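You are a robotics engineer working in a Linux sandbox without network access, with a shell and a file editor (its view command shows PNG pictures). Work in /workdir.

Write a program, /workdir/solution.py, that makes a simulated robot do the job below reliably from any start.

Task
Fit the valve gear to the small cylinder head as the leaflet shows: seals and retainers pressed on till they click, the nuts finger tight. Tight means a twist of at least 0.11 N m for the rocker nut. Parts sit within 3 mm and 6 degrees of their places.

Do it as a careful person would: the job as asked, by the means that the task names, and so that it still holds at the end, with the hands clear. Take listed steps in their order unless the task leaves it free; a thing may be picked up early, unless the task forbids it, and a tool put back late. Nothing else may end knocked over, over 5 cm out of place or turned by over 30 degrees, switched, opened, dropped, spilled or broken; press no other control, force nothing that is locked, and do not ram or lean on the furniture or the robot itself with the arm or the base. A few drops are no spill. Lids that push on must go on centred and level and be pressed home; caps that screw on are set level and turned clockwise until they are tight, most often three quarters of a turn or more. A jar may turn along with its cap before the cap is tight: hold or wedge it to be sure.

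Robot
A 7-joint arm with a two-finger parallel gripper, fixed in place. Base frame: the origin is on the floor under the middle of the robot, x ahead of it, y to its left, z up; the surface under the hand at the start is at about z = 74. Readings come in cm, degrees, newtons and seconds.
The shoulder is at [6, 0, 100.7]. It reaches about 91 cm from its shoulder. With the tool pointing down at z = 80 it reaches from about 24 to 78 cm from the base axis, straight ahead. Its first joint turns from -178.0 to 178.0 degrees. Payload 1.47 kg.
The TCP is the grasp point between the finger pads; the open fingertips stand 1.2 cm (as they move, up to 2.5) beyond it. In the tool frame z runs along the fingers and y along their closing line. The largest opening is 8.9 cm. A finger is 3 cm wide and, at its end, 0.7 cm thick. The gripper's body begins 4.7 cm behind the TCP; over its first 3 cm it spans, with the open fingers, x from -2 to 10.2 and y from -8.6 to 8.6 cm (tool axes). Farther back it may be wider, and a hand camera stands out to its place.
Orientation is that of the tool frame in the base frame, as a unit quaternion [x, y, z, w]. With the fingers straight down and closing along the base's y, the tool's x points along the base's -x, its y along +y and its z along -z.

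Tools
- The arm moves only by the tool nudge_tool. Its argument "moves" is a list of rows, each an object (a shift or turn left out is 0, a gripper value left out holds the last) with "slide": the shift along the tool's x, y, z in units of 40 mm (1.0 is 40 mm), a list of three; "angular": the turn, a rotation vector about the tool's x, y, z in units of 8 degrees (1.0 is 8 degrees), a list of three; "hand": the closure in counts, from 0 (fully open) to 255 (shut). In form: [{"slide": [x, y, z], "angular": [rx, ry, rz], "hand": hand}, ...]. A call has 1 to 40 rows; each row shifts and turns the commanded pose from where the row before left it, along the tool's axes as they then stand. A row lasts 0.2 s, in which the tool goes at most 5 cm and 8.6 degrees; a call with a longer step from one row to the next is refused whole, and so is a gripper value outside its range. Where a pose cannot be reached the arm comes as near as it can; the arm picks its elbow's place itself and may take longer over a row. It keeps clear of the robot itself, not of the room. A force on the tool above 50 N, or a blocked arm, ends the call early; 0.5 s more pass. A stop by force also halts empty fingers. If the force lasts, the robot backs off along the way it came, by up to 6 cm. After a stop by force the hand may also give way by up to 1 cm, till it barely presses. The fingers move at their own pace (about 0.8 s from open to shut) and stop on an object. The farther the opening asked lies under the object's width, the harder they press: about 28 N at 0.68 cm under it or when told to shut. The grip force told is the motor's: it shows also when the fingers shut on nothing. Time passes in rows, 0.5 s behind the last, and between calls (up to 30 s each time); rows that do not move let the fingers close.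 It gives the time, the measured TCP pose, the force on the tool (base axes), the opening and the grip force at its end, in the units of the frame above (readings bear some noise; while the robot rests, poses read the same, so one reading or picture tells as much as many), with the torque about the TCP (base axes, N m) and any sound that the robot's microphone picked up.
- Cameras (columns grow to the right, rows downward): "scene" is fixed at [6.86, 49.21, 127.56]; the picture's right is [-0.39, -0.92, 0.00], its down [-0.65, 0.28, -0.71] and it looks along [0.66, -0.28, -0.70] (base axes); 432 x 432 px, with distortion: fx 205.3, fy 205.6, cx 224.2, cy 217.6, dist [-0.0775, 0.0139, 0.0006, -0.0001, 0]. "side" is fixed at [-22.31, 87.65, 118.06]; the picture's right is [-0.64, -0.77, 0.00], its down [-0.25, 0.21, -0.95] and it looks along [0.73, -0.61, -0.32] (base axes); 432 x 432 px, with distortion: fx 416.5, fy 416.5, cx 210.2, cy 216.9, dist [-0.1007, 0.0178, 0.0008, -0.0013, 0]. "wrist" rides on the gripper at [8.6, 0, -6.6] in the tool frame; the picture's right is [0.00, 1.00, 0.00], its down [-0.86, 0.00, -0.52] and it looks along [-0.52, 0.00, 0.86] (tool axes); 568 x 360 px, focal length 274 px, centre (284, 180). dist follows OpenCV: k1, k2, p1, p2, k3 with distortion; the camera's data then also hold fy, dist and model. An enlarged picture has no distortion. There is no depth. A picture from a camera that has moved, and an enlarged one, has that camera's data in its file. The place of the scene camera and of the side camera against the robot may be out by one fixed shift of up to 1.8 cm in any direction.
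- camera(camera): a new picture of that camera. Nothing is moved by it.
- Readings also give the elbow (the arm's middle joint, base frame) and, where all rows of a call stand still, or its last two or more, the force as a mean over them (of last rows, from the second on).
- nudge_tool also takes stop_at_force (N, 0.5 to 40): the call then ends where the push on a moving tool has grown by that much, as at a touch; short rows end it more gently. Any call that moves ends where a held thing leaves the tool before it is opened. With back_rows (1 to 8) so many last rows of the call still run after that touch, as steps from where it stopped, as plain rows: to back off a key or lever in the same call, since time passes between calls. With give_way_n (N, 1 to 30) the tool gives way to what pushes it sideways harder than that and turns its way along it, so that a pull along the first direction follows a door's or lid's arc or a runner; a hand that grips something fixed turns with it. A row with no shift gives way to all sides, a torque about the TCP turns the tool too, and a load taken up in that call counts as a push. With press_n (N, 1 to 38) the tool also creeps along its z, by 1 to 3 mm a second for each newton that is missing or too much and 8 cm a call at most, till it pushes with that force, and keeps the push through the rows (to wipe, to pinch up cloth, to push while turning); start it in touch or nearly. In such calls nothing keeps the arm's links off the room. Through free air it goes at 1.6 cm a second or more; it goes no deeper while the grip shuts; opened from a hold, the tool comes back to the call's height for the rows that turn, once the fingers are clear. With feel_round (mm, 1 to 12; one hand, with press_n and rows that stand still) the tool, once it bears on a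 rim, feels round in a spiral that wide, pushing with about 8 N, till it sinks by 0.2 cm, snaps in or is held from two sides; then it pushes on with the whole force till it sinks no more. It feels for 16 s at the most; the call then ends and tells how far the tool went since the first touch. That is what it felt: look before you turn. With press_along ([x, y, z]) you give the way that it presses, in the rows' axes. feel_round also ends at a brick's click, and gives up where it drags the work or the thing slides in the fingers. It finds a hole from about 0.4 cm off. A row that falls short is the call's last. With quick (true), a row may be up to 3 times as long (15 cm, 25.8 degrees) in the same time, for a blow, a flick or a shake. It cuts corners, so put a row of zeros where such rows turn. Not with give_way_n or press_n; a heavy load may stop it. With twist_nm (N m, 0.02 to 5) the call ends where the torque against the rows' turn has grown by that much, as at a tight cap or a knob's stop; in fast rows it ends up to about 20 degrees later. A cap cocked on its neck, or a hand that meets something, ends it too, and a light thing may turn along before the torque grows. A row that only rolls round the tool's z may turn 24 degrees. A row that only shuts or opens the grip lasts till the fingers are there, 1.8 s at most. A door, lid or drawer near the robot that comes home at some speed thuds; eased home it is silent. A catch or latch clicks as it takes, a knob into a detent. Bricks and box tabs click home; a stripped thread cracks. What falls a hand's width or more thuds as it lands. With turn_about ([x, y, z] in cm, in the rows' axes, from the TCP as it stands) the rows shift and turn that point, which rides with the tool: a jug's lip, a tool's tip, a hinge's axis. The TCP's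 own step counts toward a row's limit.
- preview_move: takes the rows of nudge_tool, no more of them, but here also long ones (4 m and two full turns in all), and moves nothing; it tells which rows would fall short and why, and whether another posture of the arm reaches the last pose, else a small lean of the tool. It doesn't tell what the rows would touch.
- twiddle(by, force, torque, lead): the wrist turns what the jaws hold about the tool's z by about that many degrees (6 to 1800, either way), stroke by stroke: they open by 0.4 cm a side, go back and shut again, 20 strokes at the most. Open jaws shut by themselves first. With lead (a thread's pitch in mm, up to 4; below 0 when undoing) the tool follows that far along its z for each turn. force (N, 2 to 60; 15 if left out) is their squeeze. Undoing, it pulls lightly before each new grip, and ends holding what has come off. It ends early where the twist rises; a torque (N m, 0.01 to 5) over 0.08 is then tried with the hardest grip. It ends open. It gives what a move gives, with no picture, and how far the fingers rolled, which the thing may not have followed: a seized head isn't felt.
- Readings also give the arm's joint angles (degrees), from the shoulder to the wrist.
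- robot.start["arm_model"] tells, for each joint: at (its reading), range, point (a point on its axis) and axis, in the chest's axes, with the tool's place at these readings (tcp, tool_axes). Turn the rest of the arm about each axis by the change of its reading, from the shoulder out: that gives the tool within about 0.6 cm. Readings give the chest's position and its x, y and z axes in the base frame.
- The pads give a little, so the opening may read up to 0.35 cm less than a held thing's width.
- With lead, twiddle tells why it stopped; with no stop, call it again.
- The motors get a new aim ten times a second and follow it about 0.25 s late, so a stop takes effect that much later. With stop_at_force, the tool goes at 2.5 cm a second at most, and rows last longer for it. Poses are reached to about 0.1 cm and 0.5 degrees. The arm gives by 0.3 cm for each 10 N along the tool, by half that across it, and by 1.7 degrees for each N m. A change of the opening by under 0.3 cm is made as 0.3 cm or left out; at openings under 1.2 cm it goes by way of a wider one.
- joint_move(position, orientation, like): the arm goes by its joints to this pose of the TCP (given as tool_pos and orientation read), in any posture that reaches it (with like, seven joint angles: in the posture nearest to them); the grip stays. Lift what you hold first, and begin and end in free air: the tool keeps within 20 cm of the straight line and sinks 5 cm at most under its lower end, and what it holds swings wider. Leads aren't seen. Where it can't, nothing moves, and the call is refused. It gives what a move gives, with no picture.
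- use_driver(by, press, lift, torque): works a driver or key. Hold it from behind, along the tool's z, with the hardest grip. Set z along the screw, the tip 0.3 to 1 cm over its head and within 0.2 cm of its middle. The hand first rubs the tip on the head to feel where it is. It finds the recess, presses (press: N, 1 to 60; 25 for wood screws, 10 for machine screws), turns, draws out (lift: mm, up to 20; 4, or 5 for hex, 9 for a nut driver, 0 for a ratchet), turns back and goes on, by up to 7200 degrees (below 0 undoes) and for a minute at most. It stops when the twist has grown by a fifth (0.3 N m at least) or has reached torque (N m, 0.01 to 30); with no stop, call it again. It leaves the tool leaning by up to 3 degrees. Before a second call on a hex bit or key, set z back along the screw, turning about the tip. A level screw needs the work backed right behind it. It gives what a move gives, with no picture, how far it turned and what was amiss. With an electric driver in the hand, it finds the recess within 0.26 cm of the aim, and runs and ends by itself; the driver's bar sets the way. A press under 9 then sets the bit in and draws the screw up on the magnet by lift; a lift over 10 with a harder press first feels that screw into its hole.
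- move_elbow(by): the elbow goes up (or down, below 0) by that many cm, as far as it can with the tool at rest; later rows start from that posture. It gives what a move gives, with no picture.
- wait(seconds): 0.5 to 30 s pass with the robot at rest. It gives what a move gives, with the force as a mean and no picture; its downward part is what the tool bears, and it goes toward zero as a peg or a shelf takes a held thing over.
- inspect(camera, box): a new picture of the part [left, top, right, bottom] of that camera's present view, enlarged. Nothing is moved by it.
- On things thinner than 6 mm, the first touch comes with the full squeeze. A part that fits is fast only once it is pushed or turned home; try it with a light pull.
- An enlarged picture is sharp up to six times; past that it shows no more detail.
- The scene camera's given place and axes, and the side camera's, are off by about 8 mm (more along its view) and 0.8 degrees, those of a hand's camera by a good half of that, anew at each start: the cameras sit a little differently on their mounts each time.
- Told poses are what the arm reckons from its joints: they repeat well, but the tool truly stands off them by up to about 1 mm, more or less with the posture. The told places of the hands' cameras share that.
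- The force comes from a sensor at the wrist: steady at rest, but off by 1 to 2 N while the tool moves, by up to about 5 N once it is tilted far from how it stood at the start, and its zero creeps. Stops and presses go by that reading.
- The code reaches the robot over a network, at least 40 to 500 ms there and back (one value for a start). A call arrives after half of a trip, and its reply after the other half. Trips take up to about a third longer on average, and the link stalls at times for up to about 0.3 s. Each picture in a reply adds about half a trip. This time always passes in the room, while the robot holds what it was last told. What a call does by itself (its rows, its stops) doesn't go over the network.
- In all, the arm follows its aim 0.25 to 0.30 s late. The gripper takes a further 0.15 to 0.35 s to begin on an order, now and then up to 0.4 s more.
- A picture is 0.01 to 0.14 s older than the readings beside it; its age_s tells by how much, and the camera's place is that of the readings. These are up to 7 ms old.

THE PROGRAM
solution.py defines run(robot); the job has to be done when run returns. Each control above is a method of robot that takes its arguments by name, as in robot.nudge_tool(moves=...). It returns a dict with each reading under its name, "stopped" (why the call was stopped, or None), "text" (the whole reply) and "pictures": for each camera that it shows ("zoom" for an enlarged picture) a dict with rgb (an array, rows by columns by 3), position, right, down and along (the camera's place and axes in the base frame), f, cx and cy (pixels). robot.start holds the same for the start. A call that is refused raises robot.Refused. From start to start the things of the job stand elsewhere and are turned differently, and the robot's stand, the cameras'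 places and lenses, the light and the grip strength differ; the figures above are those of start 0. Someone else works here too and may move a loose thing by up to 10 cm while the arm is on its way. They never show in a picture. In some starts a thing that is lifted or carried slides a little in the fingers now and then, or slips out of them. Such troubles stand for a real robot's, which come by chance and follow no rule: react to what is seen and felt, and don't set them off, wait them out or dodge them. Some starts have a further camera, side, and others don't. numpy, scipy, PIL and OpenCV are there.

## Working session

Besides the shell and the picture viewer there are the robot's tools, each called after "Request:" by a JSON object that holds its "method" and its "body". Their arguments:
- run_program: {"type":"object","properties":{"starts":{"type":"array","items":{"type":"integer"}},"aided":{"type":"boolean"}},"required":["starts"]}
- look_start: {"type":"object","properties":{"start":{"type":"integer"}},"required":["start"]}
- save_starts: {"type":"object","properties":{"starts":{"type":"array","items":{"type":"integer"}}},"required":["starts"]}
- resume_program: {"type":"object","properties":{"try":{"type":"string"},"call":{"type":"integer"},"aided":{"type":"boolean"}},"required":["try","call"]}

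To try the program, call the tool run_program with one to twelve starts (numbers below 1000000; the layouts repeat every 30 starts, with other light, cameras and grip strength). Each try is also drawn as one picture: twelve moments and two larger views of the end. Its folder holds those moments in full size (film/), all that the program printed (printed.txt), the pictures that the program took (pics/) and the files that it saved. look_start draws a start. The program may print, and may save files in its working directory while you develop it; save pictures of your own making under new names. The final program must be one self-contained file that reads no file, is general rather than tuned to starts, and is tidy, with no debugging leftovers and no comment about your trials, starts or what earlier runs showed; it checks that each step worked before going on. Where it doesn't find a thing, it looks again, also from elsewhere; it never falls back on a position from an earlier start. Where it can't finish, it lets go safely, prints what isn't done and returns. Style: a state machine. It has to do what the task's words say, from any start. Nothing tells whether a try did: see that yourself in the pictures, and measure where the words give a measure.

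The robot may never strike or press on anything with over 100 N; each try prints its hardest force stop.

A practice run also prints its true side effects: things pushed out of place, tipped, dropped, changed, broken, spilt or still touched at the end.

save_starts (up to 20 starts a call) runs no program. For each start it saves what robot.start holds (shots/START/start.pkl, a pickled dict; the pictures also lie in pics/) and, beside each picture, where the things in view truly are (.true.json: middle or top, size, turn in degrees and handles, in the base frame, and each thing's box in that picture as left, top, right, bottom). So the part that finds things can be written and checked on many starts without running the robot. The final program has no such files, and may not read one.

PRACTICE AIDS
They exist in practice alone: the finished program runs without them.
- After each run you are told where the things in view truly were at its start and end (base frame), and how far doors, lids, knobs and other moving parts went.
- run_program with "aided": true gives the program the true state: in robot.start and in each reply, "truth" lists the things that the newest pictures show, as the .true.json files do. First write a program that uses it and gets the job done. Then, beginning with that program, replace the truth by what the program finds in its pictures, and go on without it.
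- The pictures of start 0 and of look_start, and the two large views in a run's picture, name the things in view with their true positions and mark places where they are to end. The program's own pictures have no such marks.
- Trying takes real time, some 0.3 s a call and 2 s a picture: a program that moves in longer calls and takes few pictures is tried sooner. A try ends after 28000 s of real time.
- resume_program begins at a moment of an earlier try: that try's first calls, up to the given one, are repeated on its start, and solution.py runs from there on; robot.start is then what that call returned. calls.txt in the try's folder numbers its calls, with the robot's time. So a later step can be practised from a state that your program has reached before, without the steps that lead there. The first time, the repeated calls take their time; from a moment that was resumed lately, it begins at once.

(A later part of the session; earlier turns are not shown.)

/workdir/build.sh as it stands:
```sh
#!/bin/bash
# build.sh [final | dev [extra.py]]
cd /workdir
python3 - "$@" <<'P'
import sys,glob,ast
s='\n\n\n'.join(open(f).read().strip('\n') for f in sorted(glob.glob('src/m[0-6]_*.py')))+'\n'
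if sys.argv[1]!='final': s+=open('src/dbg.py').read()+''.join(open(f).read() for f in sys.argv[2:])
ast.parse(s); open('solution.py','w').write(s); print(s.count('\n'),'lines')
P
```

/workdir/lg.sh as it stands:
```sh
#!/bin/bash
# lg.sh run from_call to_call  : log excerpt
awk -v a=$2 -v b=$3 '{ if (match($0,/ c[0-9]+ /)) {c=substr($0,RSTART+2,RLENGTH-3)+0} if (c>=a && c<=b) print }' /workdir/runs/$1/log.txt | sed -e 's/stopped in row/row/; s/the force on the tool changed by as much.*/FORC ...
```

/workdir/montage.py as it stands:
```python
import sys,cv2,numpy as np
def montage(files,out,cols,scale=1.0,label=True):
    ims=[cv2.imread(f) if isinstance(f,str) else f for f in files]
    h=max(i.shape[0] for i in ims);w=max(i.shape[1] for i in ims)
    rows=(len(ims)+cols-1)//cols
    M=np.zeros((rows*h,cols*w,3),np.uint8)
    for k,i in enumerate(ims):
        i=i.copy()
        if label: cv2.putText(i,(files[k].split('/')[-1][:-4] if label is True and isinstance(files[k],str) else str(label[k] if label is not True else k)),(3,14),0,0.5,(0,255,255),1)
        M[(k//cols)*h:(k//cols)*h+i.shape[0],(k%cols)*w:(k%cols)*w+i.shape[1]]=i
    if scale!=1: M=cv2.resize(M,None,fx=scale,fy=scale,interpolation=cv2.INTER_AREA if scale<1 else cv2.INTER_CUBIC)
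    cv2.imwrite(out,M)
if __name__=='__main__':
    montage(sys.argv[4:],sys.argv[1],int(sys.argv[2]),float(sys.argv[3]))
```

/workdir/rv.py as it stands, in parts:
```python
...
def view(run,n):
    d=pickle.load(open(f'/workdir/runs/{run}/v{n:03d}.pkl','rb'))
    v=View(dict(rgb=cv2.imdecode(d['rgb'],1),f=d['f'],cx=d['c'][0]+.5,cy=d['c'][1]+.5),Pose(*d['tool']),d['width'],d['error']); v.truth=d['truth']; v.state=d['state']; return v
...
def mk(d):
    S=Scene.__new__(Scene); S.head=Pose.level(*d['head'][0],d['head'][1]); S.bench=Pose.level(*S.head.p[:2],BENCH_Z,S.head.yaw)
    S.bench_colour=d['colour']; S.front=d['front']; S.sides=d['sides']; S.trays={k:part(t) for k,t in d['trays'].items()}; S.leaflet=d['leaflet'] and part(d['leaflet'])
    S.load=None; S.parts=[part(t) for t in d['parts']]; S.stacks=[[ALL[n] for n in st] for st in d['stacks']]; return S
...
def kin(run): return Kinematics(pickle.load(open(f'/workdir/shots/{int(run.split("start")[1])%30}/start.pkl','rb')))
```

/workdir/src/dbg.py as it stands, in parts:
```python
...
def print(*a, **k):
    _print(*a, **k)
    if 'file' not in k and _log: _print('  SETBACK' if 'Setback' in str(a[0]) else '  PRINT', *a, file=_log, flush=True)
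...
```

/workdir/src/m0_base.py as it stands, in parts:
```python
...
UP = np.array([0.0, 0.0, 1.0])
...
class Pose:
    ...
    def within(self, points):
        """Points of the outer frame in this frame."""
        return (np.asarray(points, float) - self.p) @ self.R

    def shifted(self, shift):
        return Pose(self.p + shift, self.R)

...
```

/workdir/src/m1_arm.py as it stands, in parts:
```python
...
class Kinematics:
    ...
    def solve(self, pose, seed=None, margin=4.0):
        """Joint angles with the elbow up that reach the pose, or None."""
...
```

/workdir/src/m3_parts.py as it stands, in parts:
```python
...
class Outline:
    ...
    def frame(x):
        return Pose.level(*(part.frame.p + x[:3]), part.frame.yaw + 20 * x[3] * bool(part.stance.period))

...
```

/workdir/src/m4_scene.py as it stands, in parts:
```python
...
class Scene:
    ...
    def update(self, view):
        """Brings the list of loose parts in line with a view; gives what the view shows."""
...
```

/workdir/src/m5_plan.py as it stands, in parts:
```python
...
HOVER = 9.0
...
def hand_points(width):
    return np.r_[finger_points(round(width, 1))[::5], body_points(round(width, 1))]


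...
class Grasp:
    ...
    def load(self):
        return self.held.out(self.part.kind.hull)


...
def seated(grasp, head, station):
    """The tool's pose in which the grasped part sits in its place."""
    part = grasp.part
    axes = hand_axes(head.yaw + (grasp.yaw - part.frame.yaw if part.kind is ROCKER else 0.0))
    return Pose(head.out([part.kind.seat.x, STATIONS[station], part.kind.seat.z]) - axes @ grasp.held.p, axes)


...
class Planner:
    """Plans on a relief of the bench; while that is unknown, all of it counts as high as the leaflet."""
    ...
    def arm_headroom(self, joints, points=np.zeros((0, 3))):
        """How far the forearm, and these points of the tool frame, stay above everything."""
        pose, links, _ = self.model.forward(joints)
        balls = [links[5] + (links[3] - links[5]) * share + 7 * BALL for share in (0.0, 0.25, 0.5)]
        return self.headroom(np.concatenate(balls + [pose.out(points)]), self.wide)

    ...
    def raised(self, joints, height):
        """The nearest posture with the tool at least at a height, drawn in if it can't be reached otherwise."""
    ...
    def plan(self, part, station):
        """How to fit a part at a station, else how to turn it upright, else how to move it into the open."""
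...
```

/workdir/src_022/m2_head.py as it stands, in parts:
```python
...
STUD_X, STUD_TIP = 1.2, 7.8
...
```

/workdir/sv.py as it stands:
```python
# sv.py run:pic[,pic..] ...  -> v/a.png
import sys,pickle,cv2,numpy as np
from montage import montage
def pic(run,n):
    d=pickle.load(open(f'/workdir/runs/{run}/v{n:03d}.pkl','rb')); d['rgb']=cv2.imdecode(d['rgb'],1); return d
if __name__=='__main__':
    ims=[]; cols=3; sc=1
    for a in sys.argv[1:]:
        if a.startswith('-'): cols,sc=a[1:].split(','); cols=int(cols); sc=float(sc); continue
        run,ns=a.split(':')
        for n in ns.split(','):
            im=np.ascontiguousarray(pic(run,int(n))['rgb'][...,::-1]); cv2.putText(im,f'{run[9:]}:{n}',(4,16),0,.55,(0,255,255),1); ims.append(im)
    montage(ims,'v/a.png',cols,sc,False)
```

```bash
cd /workdir && ./lg.sh 023_start58 414 428 220; echo; ./lg.sh 023_start32 334 340 220; echo;  ./lg.sh 023_start33 778 794 260; python3 sv.py -3,0.8 023_start33:131,132,133 023_start57:120,121,122,135,136,137
```

```text
== tick_off c414 step11 visits6
== choose c414 step12 visits0
== examine c414 step12 visits1
 part rocker arm/up at[-18.46 -10.2 -0. ] yaw101 mf0.05 tr0
 c415 t643.6 joint p[-23.9 -8.75 15.21] w4.04 F[0.7, 0.0, 1.0] 
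 pic60 half7.0
 sees rocker arm/up at[-18.36 -10.16 0.01] yaw101 mf0.04 tr0; nut/side at[-12.68 -3.74 -0.01] yaw102 mf0.13 tr0
 plan tilt0 yaw-63 r37 w2.15 up held[0. 0. 2.79] None
== pick c417 step12 visits2
 c418 t646.3 nudge{'hand': 3.45} p[-23.87 -8.74 15.23] w3.44 F[0.8, -0.2, 0.9] 
 c419 t648.4 joint p[-18.06 -10.35 5.2 ] w3.44 F[0.0, 0.2, 0.8] 
 pic61 half5.7
 c422 t650.8 nudge p[-18.06 -10.3 5.24] w3.44 F[0.0, 0.1, 0.7] 
 c423 t655.0 nudge{'saf': 6.0} p[-18.05 -10.22 -3.8 ] w3.44 F[0.1, 0.0, 0.8] 
 c424 t656.2 nudge{'hand': 0.0} p[-18.04 -10.22 -3.79] w2.16 F[0.1, 0.0, 0.8] 
 c425 t657.5 nudge p[-18.12 -10.22 5.26] w2.16 F[0.0, 0.0, 0.5] 
== bring c425 step12 visits3
 SETBACK Setback: there is no way to the next place.
== recover c425 step12 visits4
 c427 t664.2 nudge{'saf': 15} p[-18.07 -10.2 15.77] w2.16 F[0.0, 0.2, 0.3] 
== put_back c428 step12 visits5
== set_down c428 step12 visits6

== choose c334 step7 visits8
== examine c334 step7 visits9
 part spring/side at[-13.06 44.85 -0.01] yaw84 mf0.27 tr0
 c335 t518.2 joint p[-17.48 40.96 15.6 ] w3.87 F[0.1, 0.2, 0.4] 
 pic61 half7.0
 sees spring/side at[-12.96 44.79 -0. ] yaw93 mf0.03 tr0
 plan tilt50 yaw-173 r45 w2.6 side held[1.23 0. 4.02] -> [-9.89 50.17 -2.37] tilt-32
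== pick c337 step7 visits10
 c338 t520.9 nudge{'hand': 3.9} p[-17.4 40.91 15.63] w3.87 F[0.1, 0.1, 0.6] 
 REFUSED joint_move it found no way there; nothing moved
 c339 t523.6 joint p[-11.81 42.96 10.49] w3.87 F[0.7, 0.3, 0.7] 
 REFUSED joint_move it found no way there; nothing moved
 SETBACK Setback: there is no way to the next place.
== recover c339 step7 visits11

== tick_off c778 step17 visits13
== choose c778 step18 visits0
== examine c778 step18 visits1
 part nut/side at[ 5.62 -30.84 0.79] yaw63 mf0.10 tr1
 c779 t1679.6 joint p[ 1.08 -26.99 15.92] w2.92 F[-0.3, -1.7, -1.7] 
 pic131 half7.0
 sees nut/side at[ 4.07 -34.28 0.8 ] yaw-24 mf0.07 tr1; nut/side at[ 5.65 -30.88 0.8 ] yaw63 mf0.05 tr1
== examine c781 step18 visits2
 part nut/side at[ 4.07 -34.28 0.8 ] yaw-24 mf0.07 tr1
 c782 t1683.5 joint p[ -0.21 -30.24 15.98] w2.92 F[0.3, -1.1, -1.1] 
 pic132 half7.0
 sees nut/side at[ 4.08 -34.21 0.8 ] yaw146 mf0.14 tr1; nut/side at[ 5.66 -30.87 0.8 ] yaw63 mf0.06 tr2
 plan tilt20 yaw9 r79 w1.85 side held[0.45 0. 3.92] -> [-13.52 -12.29 -2.24] tilt20
== pick c784 step18 visits3
 c785 t1687.5 nudge{'hand': 3.15} p[ -0.27 -30.24 16. ] w3.25 F[0.2, -0.7, -1.1] 
 c786 t1689.1 joint p[ 3.39 -33.72 7.62] w3.25 F[0.4, -0.5, -0.9] 
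 c787 t1690.3 nudge p[ 3.42 -33.69 7.58] w3.25 F[0.6, -0.7, -0.8] 
 c788 t1694.8 nudge{'saf': 6.0} p[ 3.44 -33.69 -1.41] w3.25 F[0.7, -0.6, -0.9] 
 c789 t1696.6 nudge{'hand': 0.0} p[ 3.44 -33.69 -1.4 ] w0.0 F[0.6, -0.7, -1.0] 
 c790 t1698.2 nudge{'hand': 3.15} p[ 3.44 -33.69 -1.4 ] w3.2 F[0.6, -0.6, -0.9] 
 c791 t1699.8 nudge p[ 3.45 -33.73 7.57] w3.2 F[0.2, 0.0, -0.1] 
== look_round c791 step18 visits4
 c792 t1702.0 joint p[ -4.79 -25.9 26.28] w3.2 F[0.0, -0.7, -0.6] 
 pic133 half14.0
 sees nut/side at[ 4.04 -34.16 0.8 ] yaw146 mf0.11 tr2; nut/side at[ 5.59 -30.81 0.79] yaw63 mf0.10 tr2
== choose c794 step18 visits5
== examine c794 step18 visits6
 part nut/side at[ 5.59 -30.81 0.79] yaw63 mf0.10 tr2
```

View /workdir/v/a.png

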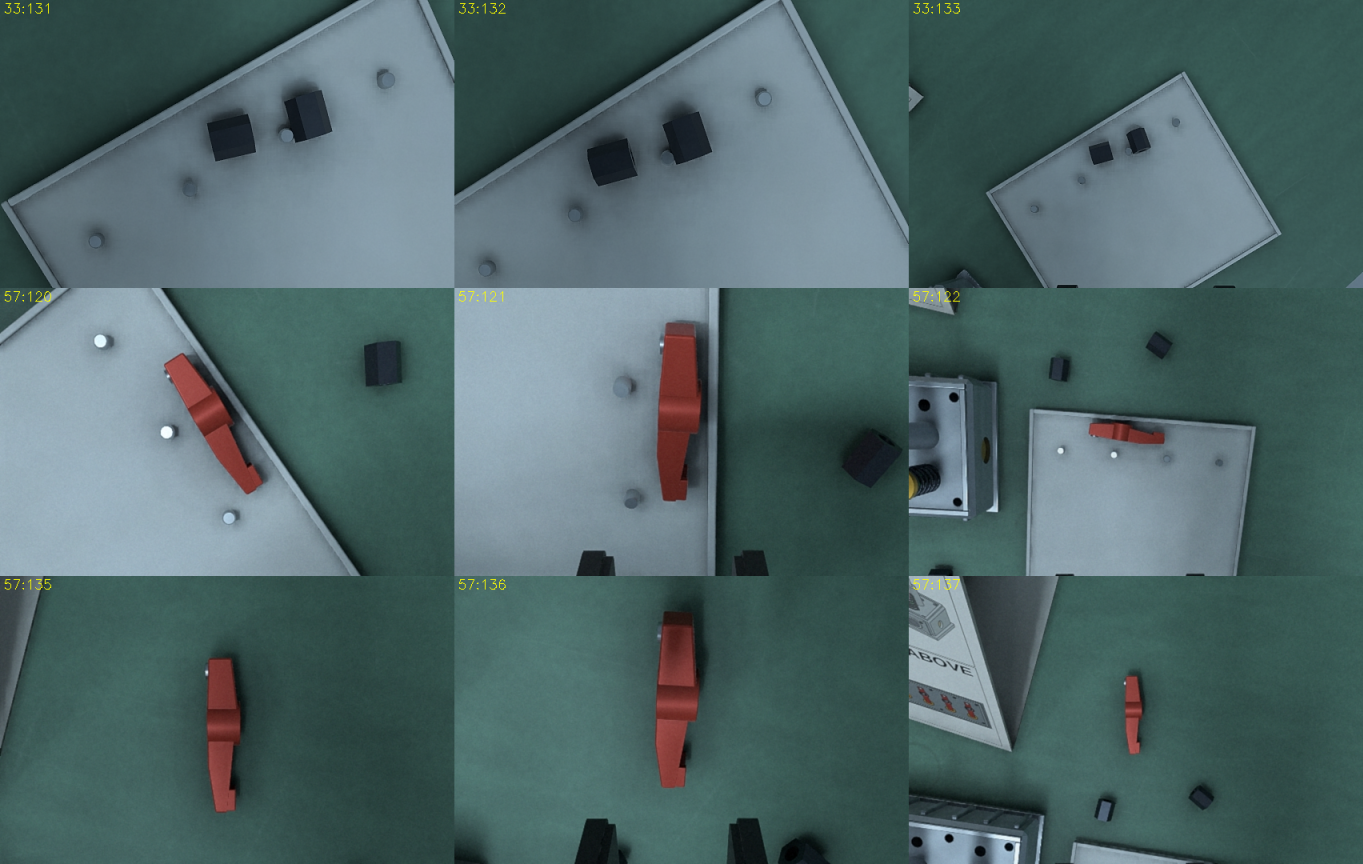

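```bash
cd /workdir && for s in 32 40 43 53 57; do grep -B3 "has slipped" runs/023_start$s/log.txt | grep -v "^--" | grep -v SETBACK | sed -e 's/stopped in row/row/' | cut -c1-170 | tail -12 | awk -v s=$s '{print s, $0}' | grep -E "LEFT|left|==|w[0-9]" | cut -c1-175; done
```

```text
32     c303 t474.1 nudge{'stop_at_force': 6.0} p[-11.02  47.18  -2.05] w3.87 F[0.4, 0.1, 0.7] 
32     c304 t475.5 nudge{'hand': 0.0} p[-11.03  47.18  -2.03] w2.59 F[0.4, 0.2, 0.8] 
32     c305 t476.8 nudge p[-11.05  47.16   6.95] w0.0 F[0.4, 0.1, 0.6] {'stop': 'row 3: the held thing left the tool; the commanded pose is now the measured one'}
40     c254 t414.9 nudge p[-10.    29.21   6.87] w2.52 F[-0.3, -0.4, -0.3] 
40 == bring c254 step6 visits3
40     c255 t416.7 joint p[-2.97  9.73 13.55] w0.0 F[0.2, -5.4, -0.5] {'heard': 'thud', 'stop': 'the held thing left the tool; the commanded pose is now the measured one', '
40     c429 t693.1 nudge{'stop_at_force': 6.0} p[ 5.22 26.7  -2.65] w4.0 F[-0.2, -0.5, 0.0] 
40     c430 t694.6 nudge{'hand': 0.0} p[ 5.22 26.69 -2.64] w2.66 F[-0.3, -0.4, 0.3] 
40     c431 t696.0 nudge p[ 5.16 26.71  6.43] w0.0 F[-0.4, -0.1, 0.0] {'stop': 'row 3: the held thing left the tool; the commanded pose is now the measured one'}
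40     c562 t900.4 nudge p[ 4.06 37.49  6.38] w2.66 F[0.1, -0.3, -0.3] 
40 == bring c562 step11 visits3
40     c563 t902.1 joint p[-1.18 11.15 12.72] w0.0 F[1.2, -4.0, 1.0] {'stop': 'the held thing left the tool; the commanded pose is now the measured one', 'dq': 3}
40     c988 t1582.6 nudge{'stop_at_force': 6.0} p[-11.57  -8.21  -4.02] w3.46 F[-0.1, 0.1, 0.0] 
40     c989 t1584.2 nudge{'hand': 0.0} p[-11.56  -8.21  -4.  ] w2.02 F[-0.3, 0.1, 0.1] 
40     c990 t1585.7 nudge p[-11.53  -8.25   5.05] w0.0 F[-0.2, -0.1, 0.0] {'stop': 'row 3: the held thing left the tool; the commanded pose is now the measured one'}
43     c564 t861.4 nudge{'stop_at_force': 6.0} p[ -9.13 -35.1   -4.07] w8.76 F[1.0, -0.1, -0.6] 
43     c565 t863.3 nudge{'hand': 0.0} p[ -9.15 -35.11  -4.06] w7.6 F[0.9, -0.2, -0.2] 
43     c566 t864.9 nudge p[ -9.2  -35.08   4.96] w4.84 F[0.9, -0.5, -0.5] {'stop': 'row 3: the held thing left the tool; the commanded pose is now the measured one'}
43     c703 t1062.4 nudge{'stop_at_force': 6.0} p[-13.05 -16.74  -3.78] w3.44 F[0.8, 0.2, -1.0] 
43     c704 t1063.7 nudge{'hand': 0.0} p[-13.04 -16.74  -3.76] w2.16 F[0.8, 0.3, -0.7] 
43     c705 t1065.2 nudge p[-13.1  -16.73   5.27] w0.0 F[0.9, 0.0, -0.9] {'stop': 'row 3: the held thing left the tool; the commanded pose is now the measured one'}
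53 == put_back c670 step15 visits9
53 == set_down c670 step15 visits10
53     c671 t1062.4 joint p[ -7.69 -46.89  14.56] w0.0 F[-1.3, -0.6, 0.3] {'heard': 'thud', 'stop': 'the held thing left the tool; the commanded pose is now the measured one
53     c913 t1916.0 nudge{'stop_at_force': 6.0} p[ 13.08 -37.05  -3.47] w3.25 F[-0.5, -0.3, -0.4] 
53     c914 t1917.6 nudge{'hand': 0.0} p[ 13.09 -37.09  -3.49] w1.85 F[-0.7, -0.1, -0.3] 
53     c915 t1918.9 nudge p[ 13.03 -36.98   5.5 ] w1.33 F[-0.5, 0.0, -0.1] 
57     c582 t955.7 nudge{'stop_at_force': 6.0} p[  2.58 -25.04  -1.93] w3.43 F[-0.1, 0.7, -0.5] 
57     c583 t957.3 nudge{'hand': 0.0} p[  2.55 -25.04  -1.9 ] w2.16 F[-0.9, 0.6, 0.6] 
57     c584 t958.9 nudge p[  2.56 -25.04   7.1 ] w0.0 F[-0.1, 0.7, -0.6] {'stop': 'row 3: the held thing left the tool; the commanded pose is now the measured one'}
```

```bash
cd /workdir && for s in 37 38 40 53; do python3 sm.py 023_start$s | sed -e 's/ p[0-9]*//g; s/ top([^)]*)//; s/exam //' | cut -c1-150 | grep -E "###|FEEL|!|look_round|put_back|take_off|surv|chec"; done
```

```text
##### 023_start37
c6 s0 surv
c86 s1 yellow/down(-19,-8) !REFUSED joint_move it found no way there !REFUSED joint_move it found no way there up:t20y102r26>20 w1.53 set_down
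c102 s1 yellow/up(-11,-49) up:t0y5r51 w1.56 z7.32 FEEL3.7 z3.71 T4.96 T4.89 snap
c185 s3 green/up(15,15) up:t0y7r64 w1.56 z7.44 FEEL3.72 z3.71 T4.99 T4.83 snap LEFT
c308 s7 surv
c359 s8 retainer/up(-4,21) up:t0y22r50 w2.69 z8.24 FEEL6.88 z6.84 T7.62 T7.51 snap
c395 s9 retainer/up(-4,26) up:t0y2r53 w2.65 z8.29 FEEL6.85 z6.87 T7.65 T7.54 snap
c493 s12 rocker/up(-18,-15) !REFUSED joint_move it found no way there !REFUSED joint_move it found no way there up:t20y-124r27>20 w2.18 set_down
c592 s14 rocker/up(-19,-38) !REFUSED joint_move it found no way there !REFUSED joint_move it found no way there !REFUSED joint_move it found no way th
c704 s16 nut/up(15,3) up:t0y15r60 w1.6 z10.58 tighten tw10.31 tw10.05 tw9.76 tw9.76! T11.3
c751 s17 nut/up(13,-29) up:t0y-15r60 w1.6 z10.6 tighten tw10.27 tw9.95 tw9.65 tw9.64! T11.29
c800 s18 nut/up(-3,-49) up:t0y14r57 w1.6 z10.61 tighten tw10.38 tw10.09 tw9.9 tw9.9! T11.29
c867 s19 nut/up(-3,-49) up:t0y15r57 w1.6 z10.65 tighten tw10.46 tw10.24 tw9.94 tw9.93! T11.31
c901 s20 chec yaw0.2 yaw0.5 yaw-0.2 yaw0.1 !END 0
##### 023_start38
c11 s0 surv
c61 s0 green/up(13,19) up:t0y-1r66 w1.57 z4.22 FEEL3.77 z3.78 T5.07 T5.07 T4.94 snap
c98 s1 yellow/up(-16,12) up:t0y-3r37 w1.61 z7.32 FEEL3.73 z3.7 T5.04 T4.93 snap
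c153 s2 yellow/side(16,34) side:t45y-27r73>-27 w1.5 set_down !REFUSED joint_move it found no way there
c169 s2 yellow/up(13,29) up:t0y6r70 w1.57 z7.36 FEEL3.67 z3.7 T5.05 T4.94 snap
c218 s3 green/up(-3,47) up:t0y1r67 w1.5 z7.42 FEEL3.67 z3.67 T5.09 T5.07 T5.06 T4.93 snap LEFT
c428 s10 retainer/up(-5,31) up:t0y27r55 w2.69 z8.22 FEEL6.79 z6.88 T7.7 T7.6 snap
c660 s16 nut/up(-13,-5) up:t0y-75r38 w1.61 z10.57 tighten tw10.34 tw10.19 tw9.9 tw9.9! T11.39
c710 s17 nut/up(-13,-11) up:t0y1r40 w1.61 z10.58 tighten tw10.3 tw10.06 tw9.76 tw9.76! T11.4
c775 s18 nut/up(-13,-11) up:t0y1r40 w0.0 look_round
c790 s18 nut/up(-18,-18) up:t0y14r37 w1.61 z10.66 tighten tw10.4 tw10.16 tw9.87 tw9.87! T11.38
c840 s19 nut/up(-11,-47) up:t0y-28r62 w1.61 z10.63 tighten tw10.41 tw10.2 tw10. tw10.! T11.35
c874 s20 chec yaw1.2 yaw0.9 yaw1.2 yaw1.4 !END 0
##### 023_start40
c11 s0 surv
c44 s0 green/up(-13,11) up:t0y7r41 w1.58 z4.16 FEEL3.63 z3.64 T4.99 T4.87 snap
c243 s6 spring/up(-10,29) up:t0y-5r36 w2.52 THUD LEFT !the spring has slipped.
c259 s6 surv
c420 s9 retainer/up(5,27) up:t0y10r52 w2.66 LEFT !the retainer has slipped.
c435 s9 surv
c477 s9 retainer/up(1,49) look_round
c515 s10 retainer/up(5,32) up:t0y4r51 w2.66 z8.24 FEEL6.79 z6.8 T7.65 T7.56 snap
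c551 s11 retainer/up(4,38) up:t0y-2r50 w2.66 LEFT !the retainer has slipped.
c567 s11 surv
c621 s12 rocker/up(-2,-19) up:t0y86r70>0 w0.0 look_round
c724 s14 rocker/up(-2,-19) up:t0y85r70>0 w0.0 look_round
c742 s14 rocker/up(-2,-18) up:t0y84r69>0 w0.0 look_round
c757 s14 rocker/up(-1,-20) up:t0y83r71>0 w0.0 look_round
c772 s14 rocker/up(-1,-20) up:t0y82r71>0 w0.0 look_round
c787 s14 rocker/up(-1,-19) up:t0y82r71>0 w0.0 look_round
c802 s14 rocker/up(8,-18) up:t-20y-152r76>-20 w0.0 look_round
c866 s15 rocker/up(-2,-19) up:t0y-99r70>0 w0.0 LEFT look_round
c881 s15 rocker/up(-2,-19) up:t0y-101r70>0 w0.0 look_round
c896 s15 rocker/up(-2,-19) up:t0y79r70>0 w0.0 look_round
c911 s15 rocker/up(-1,-20) up:t0y79r71>0 w0.0 look_round
c979 s16 nut/side(-12,-8) side:t0y-124r56>0 w2.02 LEFT !the nut has slipped.
c994 s16 surv
c1018 s16 nut/up(-12,-9) up:t0y-129r56 w1.58 z10.61 tighten tw10.38 tw10.13 tw9.88 tw9.86! T11.29
c1082 s17 nut/up(-13,-9) up:t0y-15r55 w1.58 z10.57 tighten tw10.31 tw10.12 tw9.87 tw9.84! T11.32
c1132 s18 nut/up(-13,-9) up:t0y-22r55 w1.58 z10.6 tighten tw10.42 tw10.19 tw9.91 tw9.89! T11.34
c1181 s19 nut/up(-13,-9) up:t0y-14r55 w1.58 z10.57 tighten tw10.33 tw10.1 tw9.88 tw9.93! T11.29
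c1215 s20 chec yaw0.4 yaw0.3 yaw0.2 yaw0.0 !END 0
##### 023_start53
c6 s0 surv
c73 s1 yellow/up(-19,23) up:t0y2r41 w1.51 z4.02 FEEL3.73 z3.78 T5.02 T5.02 T4.95 snap
c307 s8 retainer/up(-5,20) up:t0y16r51 w2.6 z8.3 FEEL6.82 z6.8 T7.66 T7.55 snap
c343 s9 retainer/up(-5,25) up:t0y10r53 w2.6 z8.23 FEEL6.84 z6.84 T7.68 T7.56 snap
c650 s15 rocker/up(-11,-49) up:t0y-0r58 w2.16ut_back set_down THUD LEFT !the rocker arm has slipped.
c675 s15 surv
c699 s15 rocker/up(-3,-46) up:t0y35r60 w2.16 z10.34 FEEL8.04 z8.03 T9.34 yaw-1.1
c737 s16 nut/side(-9,-12) side:t-25y-179r39>49 w1.85 set_down !REFUSED joint_move it found no way there !REFUSED joint_move it found no way there !the
c773 s16 nut/up(-11,-49) up:t0y7r57 w1.61 z10.58 tighten tw10.25 tw10.02 tw9.78 tw9.78! T11.33
c823 s17 nut/up(-11,-49) up:t0y-27r57 w1.61 z10.57 tighten tw10.2 tw9.92 tw9.69 tw9.69! T11.34
c872 s18 nut/up(-11,-49) up:t0y20r57 w1.61 z10.62 tighten tw10.36 tw10.2 tw9.94 tw9.92! T11.34
c906 s19 nut/side(14,-37) side:t45y34r69>-29 w1.85 !the nut has slipped.
c919 s19 surv
c958 s19 nut/up(-11,-49) up:t0y20r57 w1.61 z10.62 tighten tw10.45 tw10.2 tw9.97 tw9.96! T11.35
c992 s20 chec yaw0.0 yaw-0.3 yaw-0.2 yaw-1.0 !END 0
```

```bash
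cd /workdir && cat > /tmp/d1.py <<'P'
import sys; sys.path.insert(0,'/workdir')
from rv import *
def dump(run,c):
    ds=pickle.load(open(f'/workdir/runs/{run}/scenes.pkl','rb')); return [d for d in ds if d[0]<=c][-1][2]
run='023_start58'; K=kin(run); print(K.limits.tolist())
d=dump(run,414); S=mk(d); v=view(run,60); F=S.update(v); p=F[0][0]
P=Planner(K,S,p); pl=P.plan(p,0); g=pl.grasp; S.parts.remove(p)
d2=dump(run,425); P=Planner(K,S)
pose=seated(g,S.head,0); print('seated yaw',g.yaw-p.frame.yaw, 'above',K.solve(pose.shifted(HOVER*UP),margin=4))
tp=pose.shifted((STUD_TIP+3-5.25)*UP); j=K.solve(tp,margin=16); print(j,K.solve(tp), d2['joints'])
j=K.solve(tp) if j is None else j
pts=np.r_[hand_points(2.2),g.load]
print(P.arm_headroom(d2['joints'],pts),P.arm_headroom(j,pts),P.arm_headroom(j), S.bench.within(S.leaflet.frame.p))
for h in (0,95,100,107,114,121):
    ch=(d2['joints'],P.raised(d2['joints'],h),P.raised(j,h),j); print(h,[round(min(P.arm_headroom(q,pts) for q in np.linspace(a,b,40)),1) for a,b in zip(ch,ch[1:])])
run='023_start32'; K=kin(run); d=dump(run,334); S=mk(d); v=view(run,61); F=S.update(v); p=F[0][0]
P=Planner(K,S,p); pl=P.plan(p,0); g=pl.grasp; tp=g.pose.shifted(9*UP)
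print(d['joints'],K.solve(v.tool),K.solve(tp,margin=16),K.solve(tp))
P
python3 /tmp/d1.py; grep -h "stop_at_force': \(27\|33\|38\)" runs/023_*/log.txt | sed -e "s/.*stop_at_force': \([0-9]*\).* w\([0-9]\).*F.*\] \(.*\)/\1 \2 \3/" | awk '{print $1,$2,($0 ~ /snap/)}' | sort | uniq -c; python3 sv.py -3,0.8 023_start40:$(python3 sm.py 023_start40 12 14 | grep -m3 "w0.0" | grep -o " p[0-9]*" | head -6 | tr -d ' p' | paste -sd,)
```

```text
[[-175.0, 175.0], [-116.0, 118.0], [-175.0, 175.0], [-3.0, 181.0], [-175.0, 175.0], [-95.0, 178.0], [-175.0, 175.0]]
seated yaw 0.0 above [-9.06 16.2   0.   94.84  0.   68.97 -8.47]
[-9.06 17.5   0.   98.75  0.   63.75 -8.47] [-9.06 17.5   0.   98.75  0.   63.75 -8.47] [-16.2  -9.2   0.3 146.6   0.2  42.6  62.6]
7.571827953860421 2.999995446549562 27.57376620706023 [16.39 -5.61  0.01]
0 [7.6, 2.0, 3.0]
95 [7.6, 3.8, 3.0]
100 [7.6, 8.8, 3.0]
107 [7.6, 15.8, 3.0]
114 [7.6, 21.5, 3.0]
121 [7.6, 25.1, 3.0]
[ 12.  -42.4  -1.  132.8  27.5  54.4 -43.1] [ 86.68 -31.24   0.   153.    -0.13  39.08   0.08] [112.53  54.84 -39.3   68.66  16.8  114.8  159.  ] [ 96.29  48.58 -11.54  69.3    1.98 112.47 171.  ]
     11 27 0 0
     36 27 0 1
      1 27 1 0
     44 27 1 1
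      5 33 0 0
      7 33 0 1
      5 38 0 1
```

View /workdir/v/a.png

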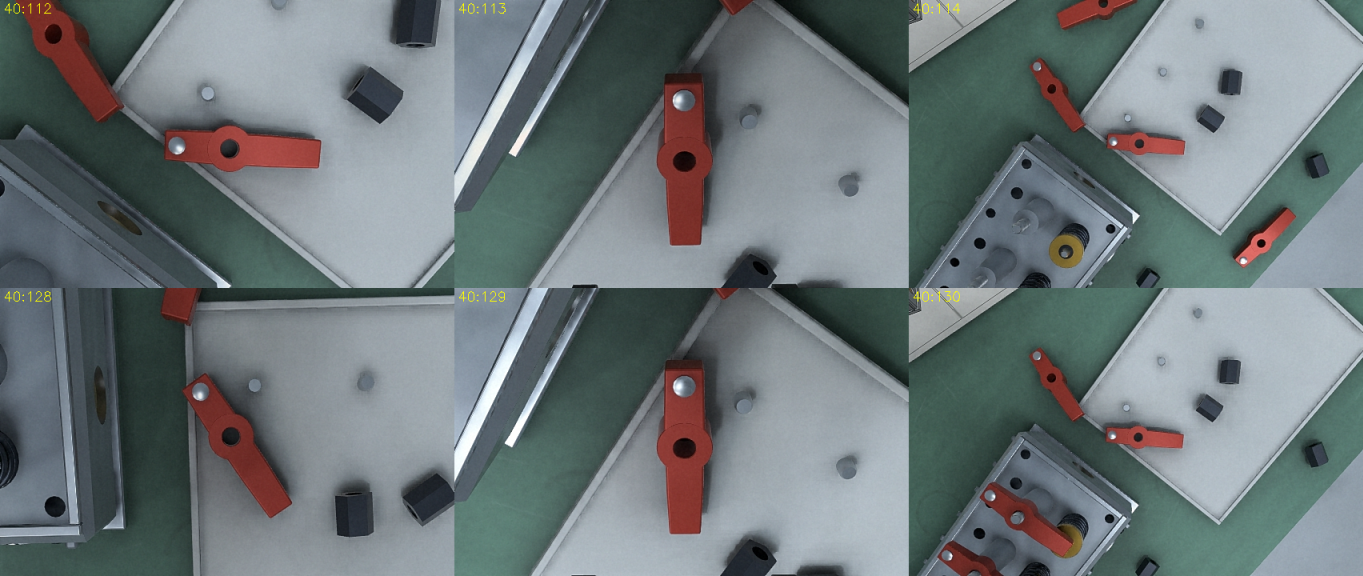

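```bash
cd /workdir && sed -n 336,345p runs/023_start32/calls.txt | cut -c1-330; grep -c . runs/023_start32/calls.txt; grep -n "REFUSED" runs/023_*/log.txt | cut -d: -f1,3- | sort | uniq -c
```

```text
336 519.4 s wait
337 519.6 s inspect
338 520.9 s nudge_tool
339 523.6 s joint_move
340 525.6 s wait
341 528.5 s nudge_tool
342 529.7 s wait
343 532.6 s joint_move
344 534.5 s joint_move
345 535.7 s wait
568
     12 runs/023_start32/log.txt:    REFUSED joint_move it found no way there; nothing moved
      8 runs/023_start37/log.txt:    REFUSED joint_move it found no way there; nothing moved
      1 runs/023_start38/log.txt:    REFUSED joint_move it found no way there; nothing moved
     16 runs/023_start39/log.txt:    REFUSED joint_move it found no way there; nothing moved
      1 runs/023_start46/log.txt:    REFUSED joint_move it found no way there; nothing moved
      2 runs/023_start53/log.txt:    REFUSED joint_move it found no way there; nothing moved
      2 runs/023_start57/log.txt:    REFUSED joint_move it found no way there; nothing moved
      1 runs/023_start59/log.txt:    REFUSED joint_move it found no way there; nothing moved
```

```bash
cd /workdir && for s in 37 38 39 46 53 57 59; do python3 sm.py 023_start$s | grep REFUSED | sed -e 's/ p[0-9]\+//g; s/ top([^)]*)//; s/exam //; s/!REFUSED joint_move it found no way there/REF/g' | cut -c1-150 | awk -v s=$s '{print s,$0}'; done; ./lg.sh 023_start53 737 752 150; ./lg.sh 023_start38 158 168 150
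```

```text
37 c86 s1 yellow/down(-19,-8) REF REF up:t20y102r26>20 w1.53 set_down
37 c493 s12 rocker/up(-18,-15) REF REF up:t20y-124r27>20 w2.18 set_down
37 c592 s14 rocker/up(-19,-38) REF REF REF REF up:t0y-72r39 w2.18 z8. T9.29 yaw-0.3
38 c153 s2 yellow/side(16,34) side:t45y-27r73>-27 w1.5 set_down REF
39 c40 s0 green/up(-17,1) REF REF REF REF up:t0y5r41 w1.57 z3.77 T5. T4.88 snap
39 c118 s2 yellow/down(-18,26) REF REF REF REF REF REF up:t0y-3r33 w1.57 z7.41 FEEL3.68 z3.68 T5. T4.87 snap
39 c153 s3 green/up(-17,13) REF REF REF REF REF REF up:t0y3r36 w1.57 z3.77 T4.97 T4.87 snap
46 c77 s1 yellow/down(-18,25) down:t50y-36r42>-35 w1.5 set_down REF
53 c737 s16 nut/side(-9,-12) side:t-25y-179r39>49 w1.85 set_down REF REF !there is no way to the next place.
57 c321 s7 nut/side(-14,-45) REF REF
59 c518 s14 rocker/up(-0,-41) up:t35y-37r79>35 w2.16 set_down REF
== choose c737 step16 visits0
== examine c737 step16 visits1
 part nut/side at[ -8.96 -11.89 -0. ] yaw-7 mf0.12 tr0
 c738 t1154.4 joint p[-14.86 -11.03 15.16] w3.43 F[-0.9, -0.6, 0.3] 
 pic116 half7.0
 sees nut/side at[ -8.98 -11.98 -0. ] yaw-9 mf0.04 tr0
 plan tilt-25 yaw-179 r39 w1.85 side held[1.22 0. 1.92] -> [-12.38 -47.61 -3.61] tilt49
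== pick c740 step16 visits2
 c741 t1157.6 nudge{'hand': 3.15} p[-14.78 -11.02 15.19] w3.17 F[-0.8, -0.4, 0.3] 
 c742 t1161.8 joint p[ -9.67 -11.84 14.47] w3.17 F[-1.0, -0.3, 0.7] 
 c743 t1163.2 joint p[ -9.66 -11.82 5.5 ] w3.17 F[-0.8, -0.2, 0.5] 
 c744 t1164.1 nudge p[ -9.66 -11.84 5.53] w3.17 F[-0.8, -0.2, 0.6] 
 c745 t1168.6 nudge{'saf': 6.0} p[ -9.67 -11.82 -3.44] w3.17 F[-0.6, -0.5, 0.4] 
 c746 t1170.0 nudge{'hand': 0.0} p[ -9.68 -11.83 -3.45] w1.85 F[-0.7, -0.3, 0.4] 
 c747 t1172.2 nudge p[ -9.76 -11.82 5.55] w1.85 F[-0.6, -0.4, 0.1] 
== set_down c747 step16 visits3
 REFUSED joint_move it found no way there; nothing moved
 REFUSED joint_move it found no way there; nothing moved
 SETBACK Setback: there is no way to the next place.
== recover c747 step16 visits4
 c749 t1179.3 nudge{'saf': 15} p[ -9.58 -11.9 15.85] w1.85 F[-0.8, -0.5, -0.3] 
== put_back c750 step16 visits5
== set_down c750 step16 visits6
 c751 t1183.0 joint p[ -0.35 -26.85 17.85] w1.85 F[-0.9, -0.2, 0.1] 
 c752 t1185.5 joint p[-10.62 -49.63 5.5 ] w1.85 F[-0.7, -0.1, 0.2] 
 pic117 half6.0
 sees 
 c158 t258.9 joint p[14.41 33.63 5.38] w2.83 F[-0.5, 0.0, 0.2] 
 c159 t259.8 nudge p[14.42 33.64 5.41] w2.83 F[-0.4, -0.1, 0.2] 
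 c160 t264.0 nudge{'saf': 6.0} p[14.4 33.7 -3.51] w2.83 F[-0.5, 0.0, 0.4] 
 c161 t265.3 nudge{'hand': 0.0} p[14.41 33.67 -3.5 ] w1.5 F[-0.5, 0.0, 0.2] 
 c162 t266.7 nudge p[14.41 33.61 5.43] w1.5 F[-0.5, 0.1, 0.5] 
== set_down c162 step2 visits9
 REFUSED joint_move it found no way there; nothing moved
 c163 t269.2 joint p[16.85 32.92 5.21] w1.5 F[0.0, -0.1, 0.3] 
 c164 t271.4 joint p[12.28 30.85 5.46] w1.5 F[-0.5, 0.2, 0.2] 
 pic34 half6.0
 sees spring/up at[13.02 19.21 -0. ] yaw0 mf0.02 tr0
 c167 t277.2 nudge{'saf': 6.0} p[12.27 30.85 -3.6 ] w1.5 F[-0.7, -0.1, 1.4] 
 c168 t278.5 nudge{'hand': 2.85} p[12.23 30.84 -3.62] w2.8 F[-0.6, -0.1, 1.1] 
```

```bash
cd /workdir && cat > src/x.py <<'P'
def STOP(job, state): return job.visits[job.examine] >= 1
P
./build.sh dev src/x.py
```

```text
1667 lines
```

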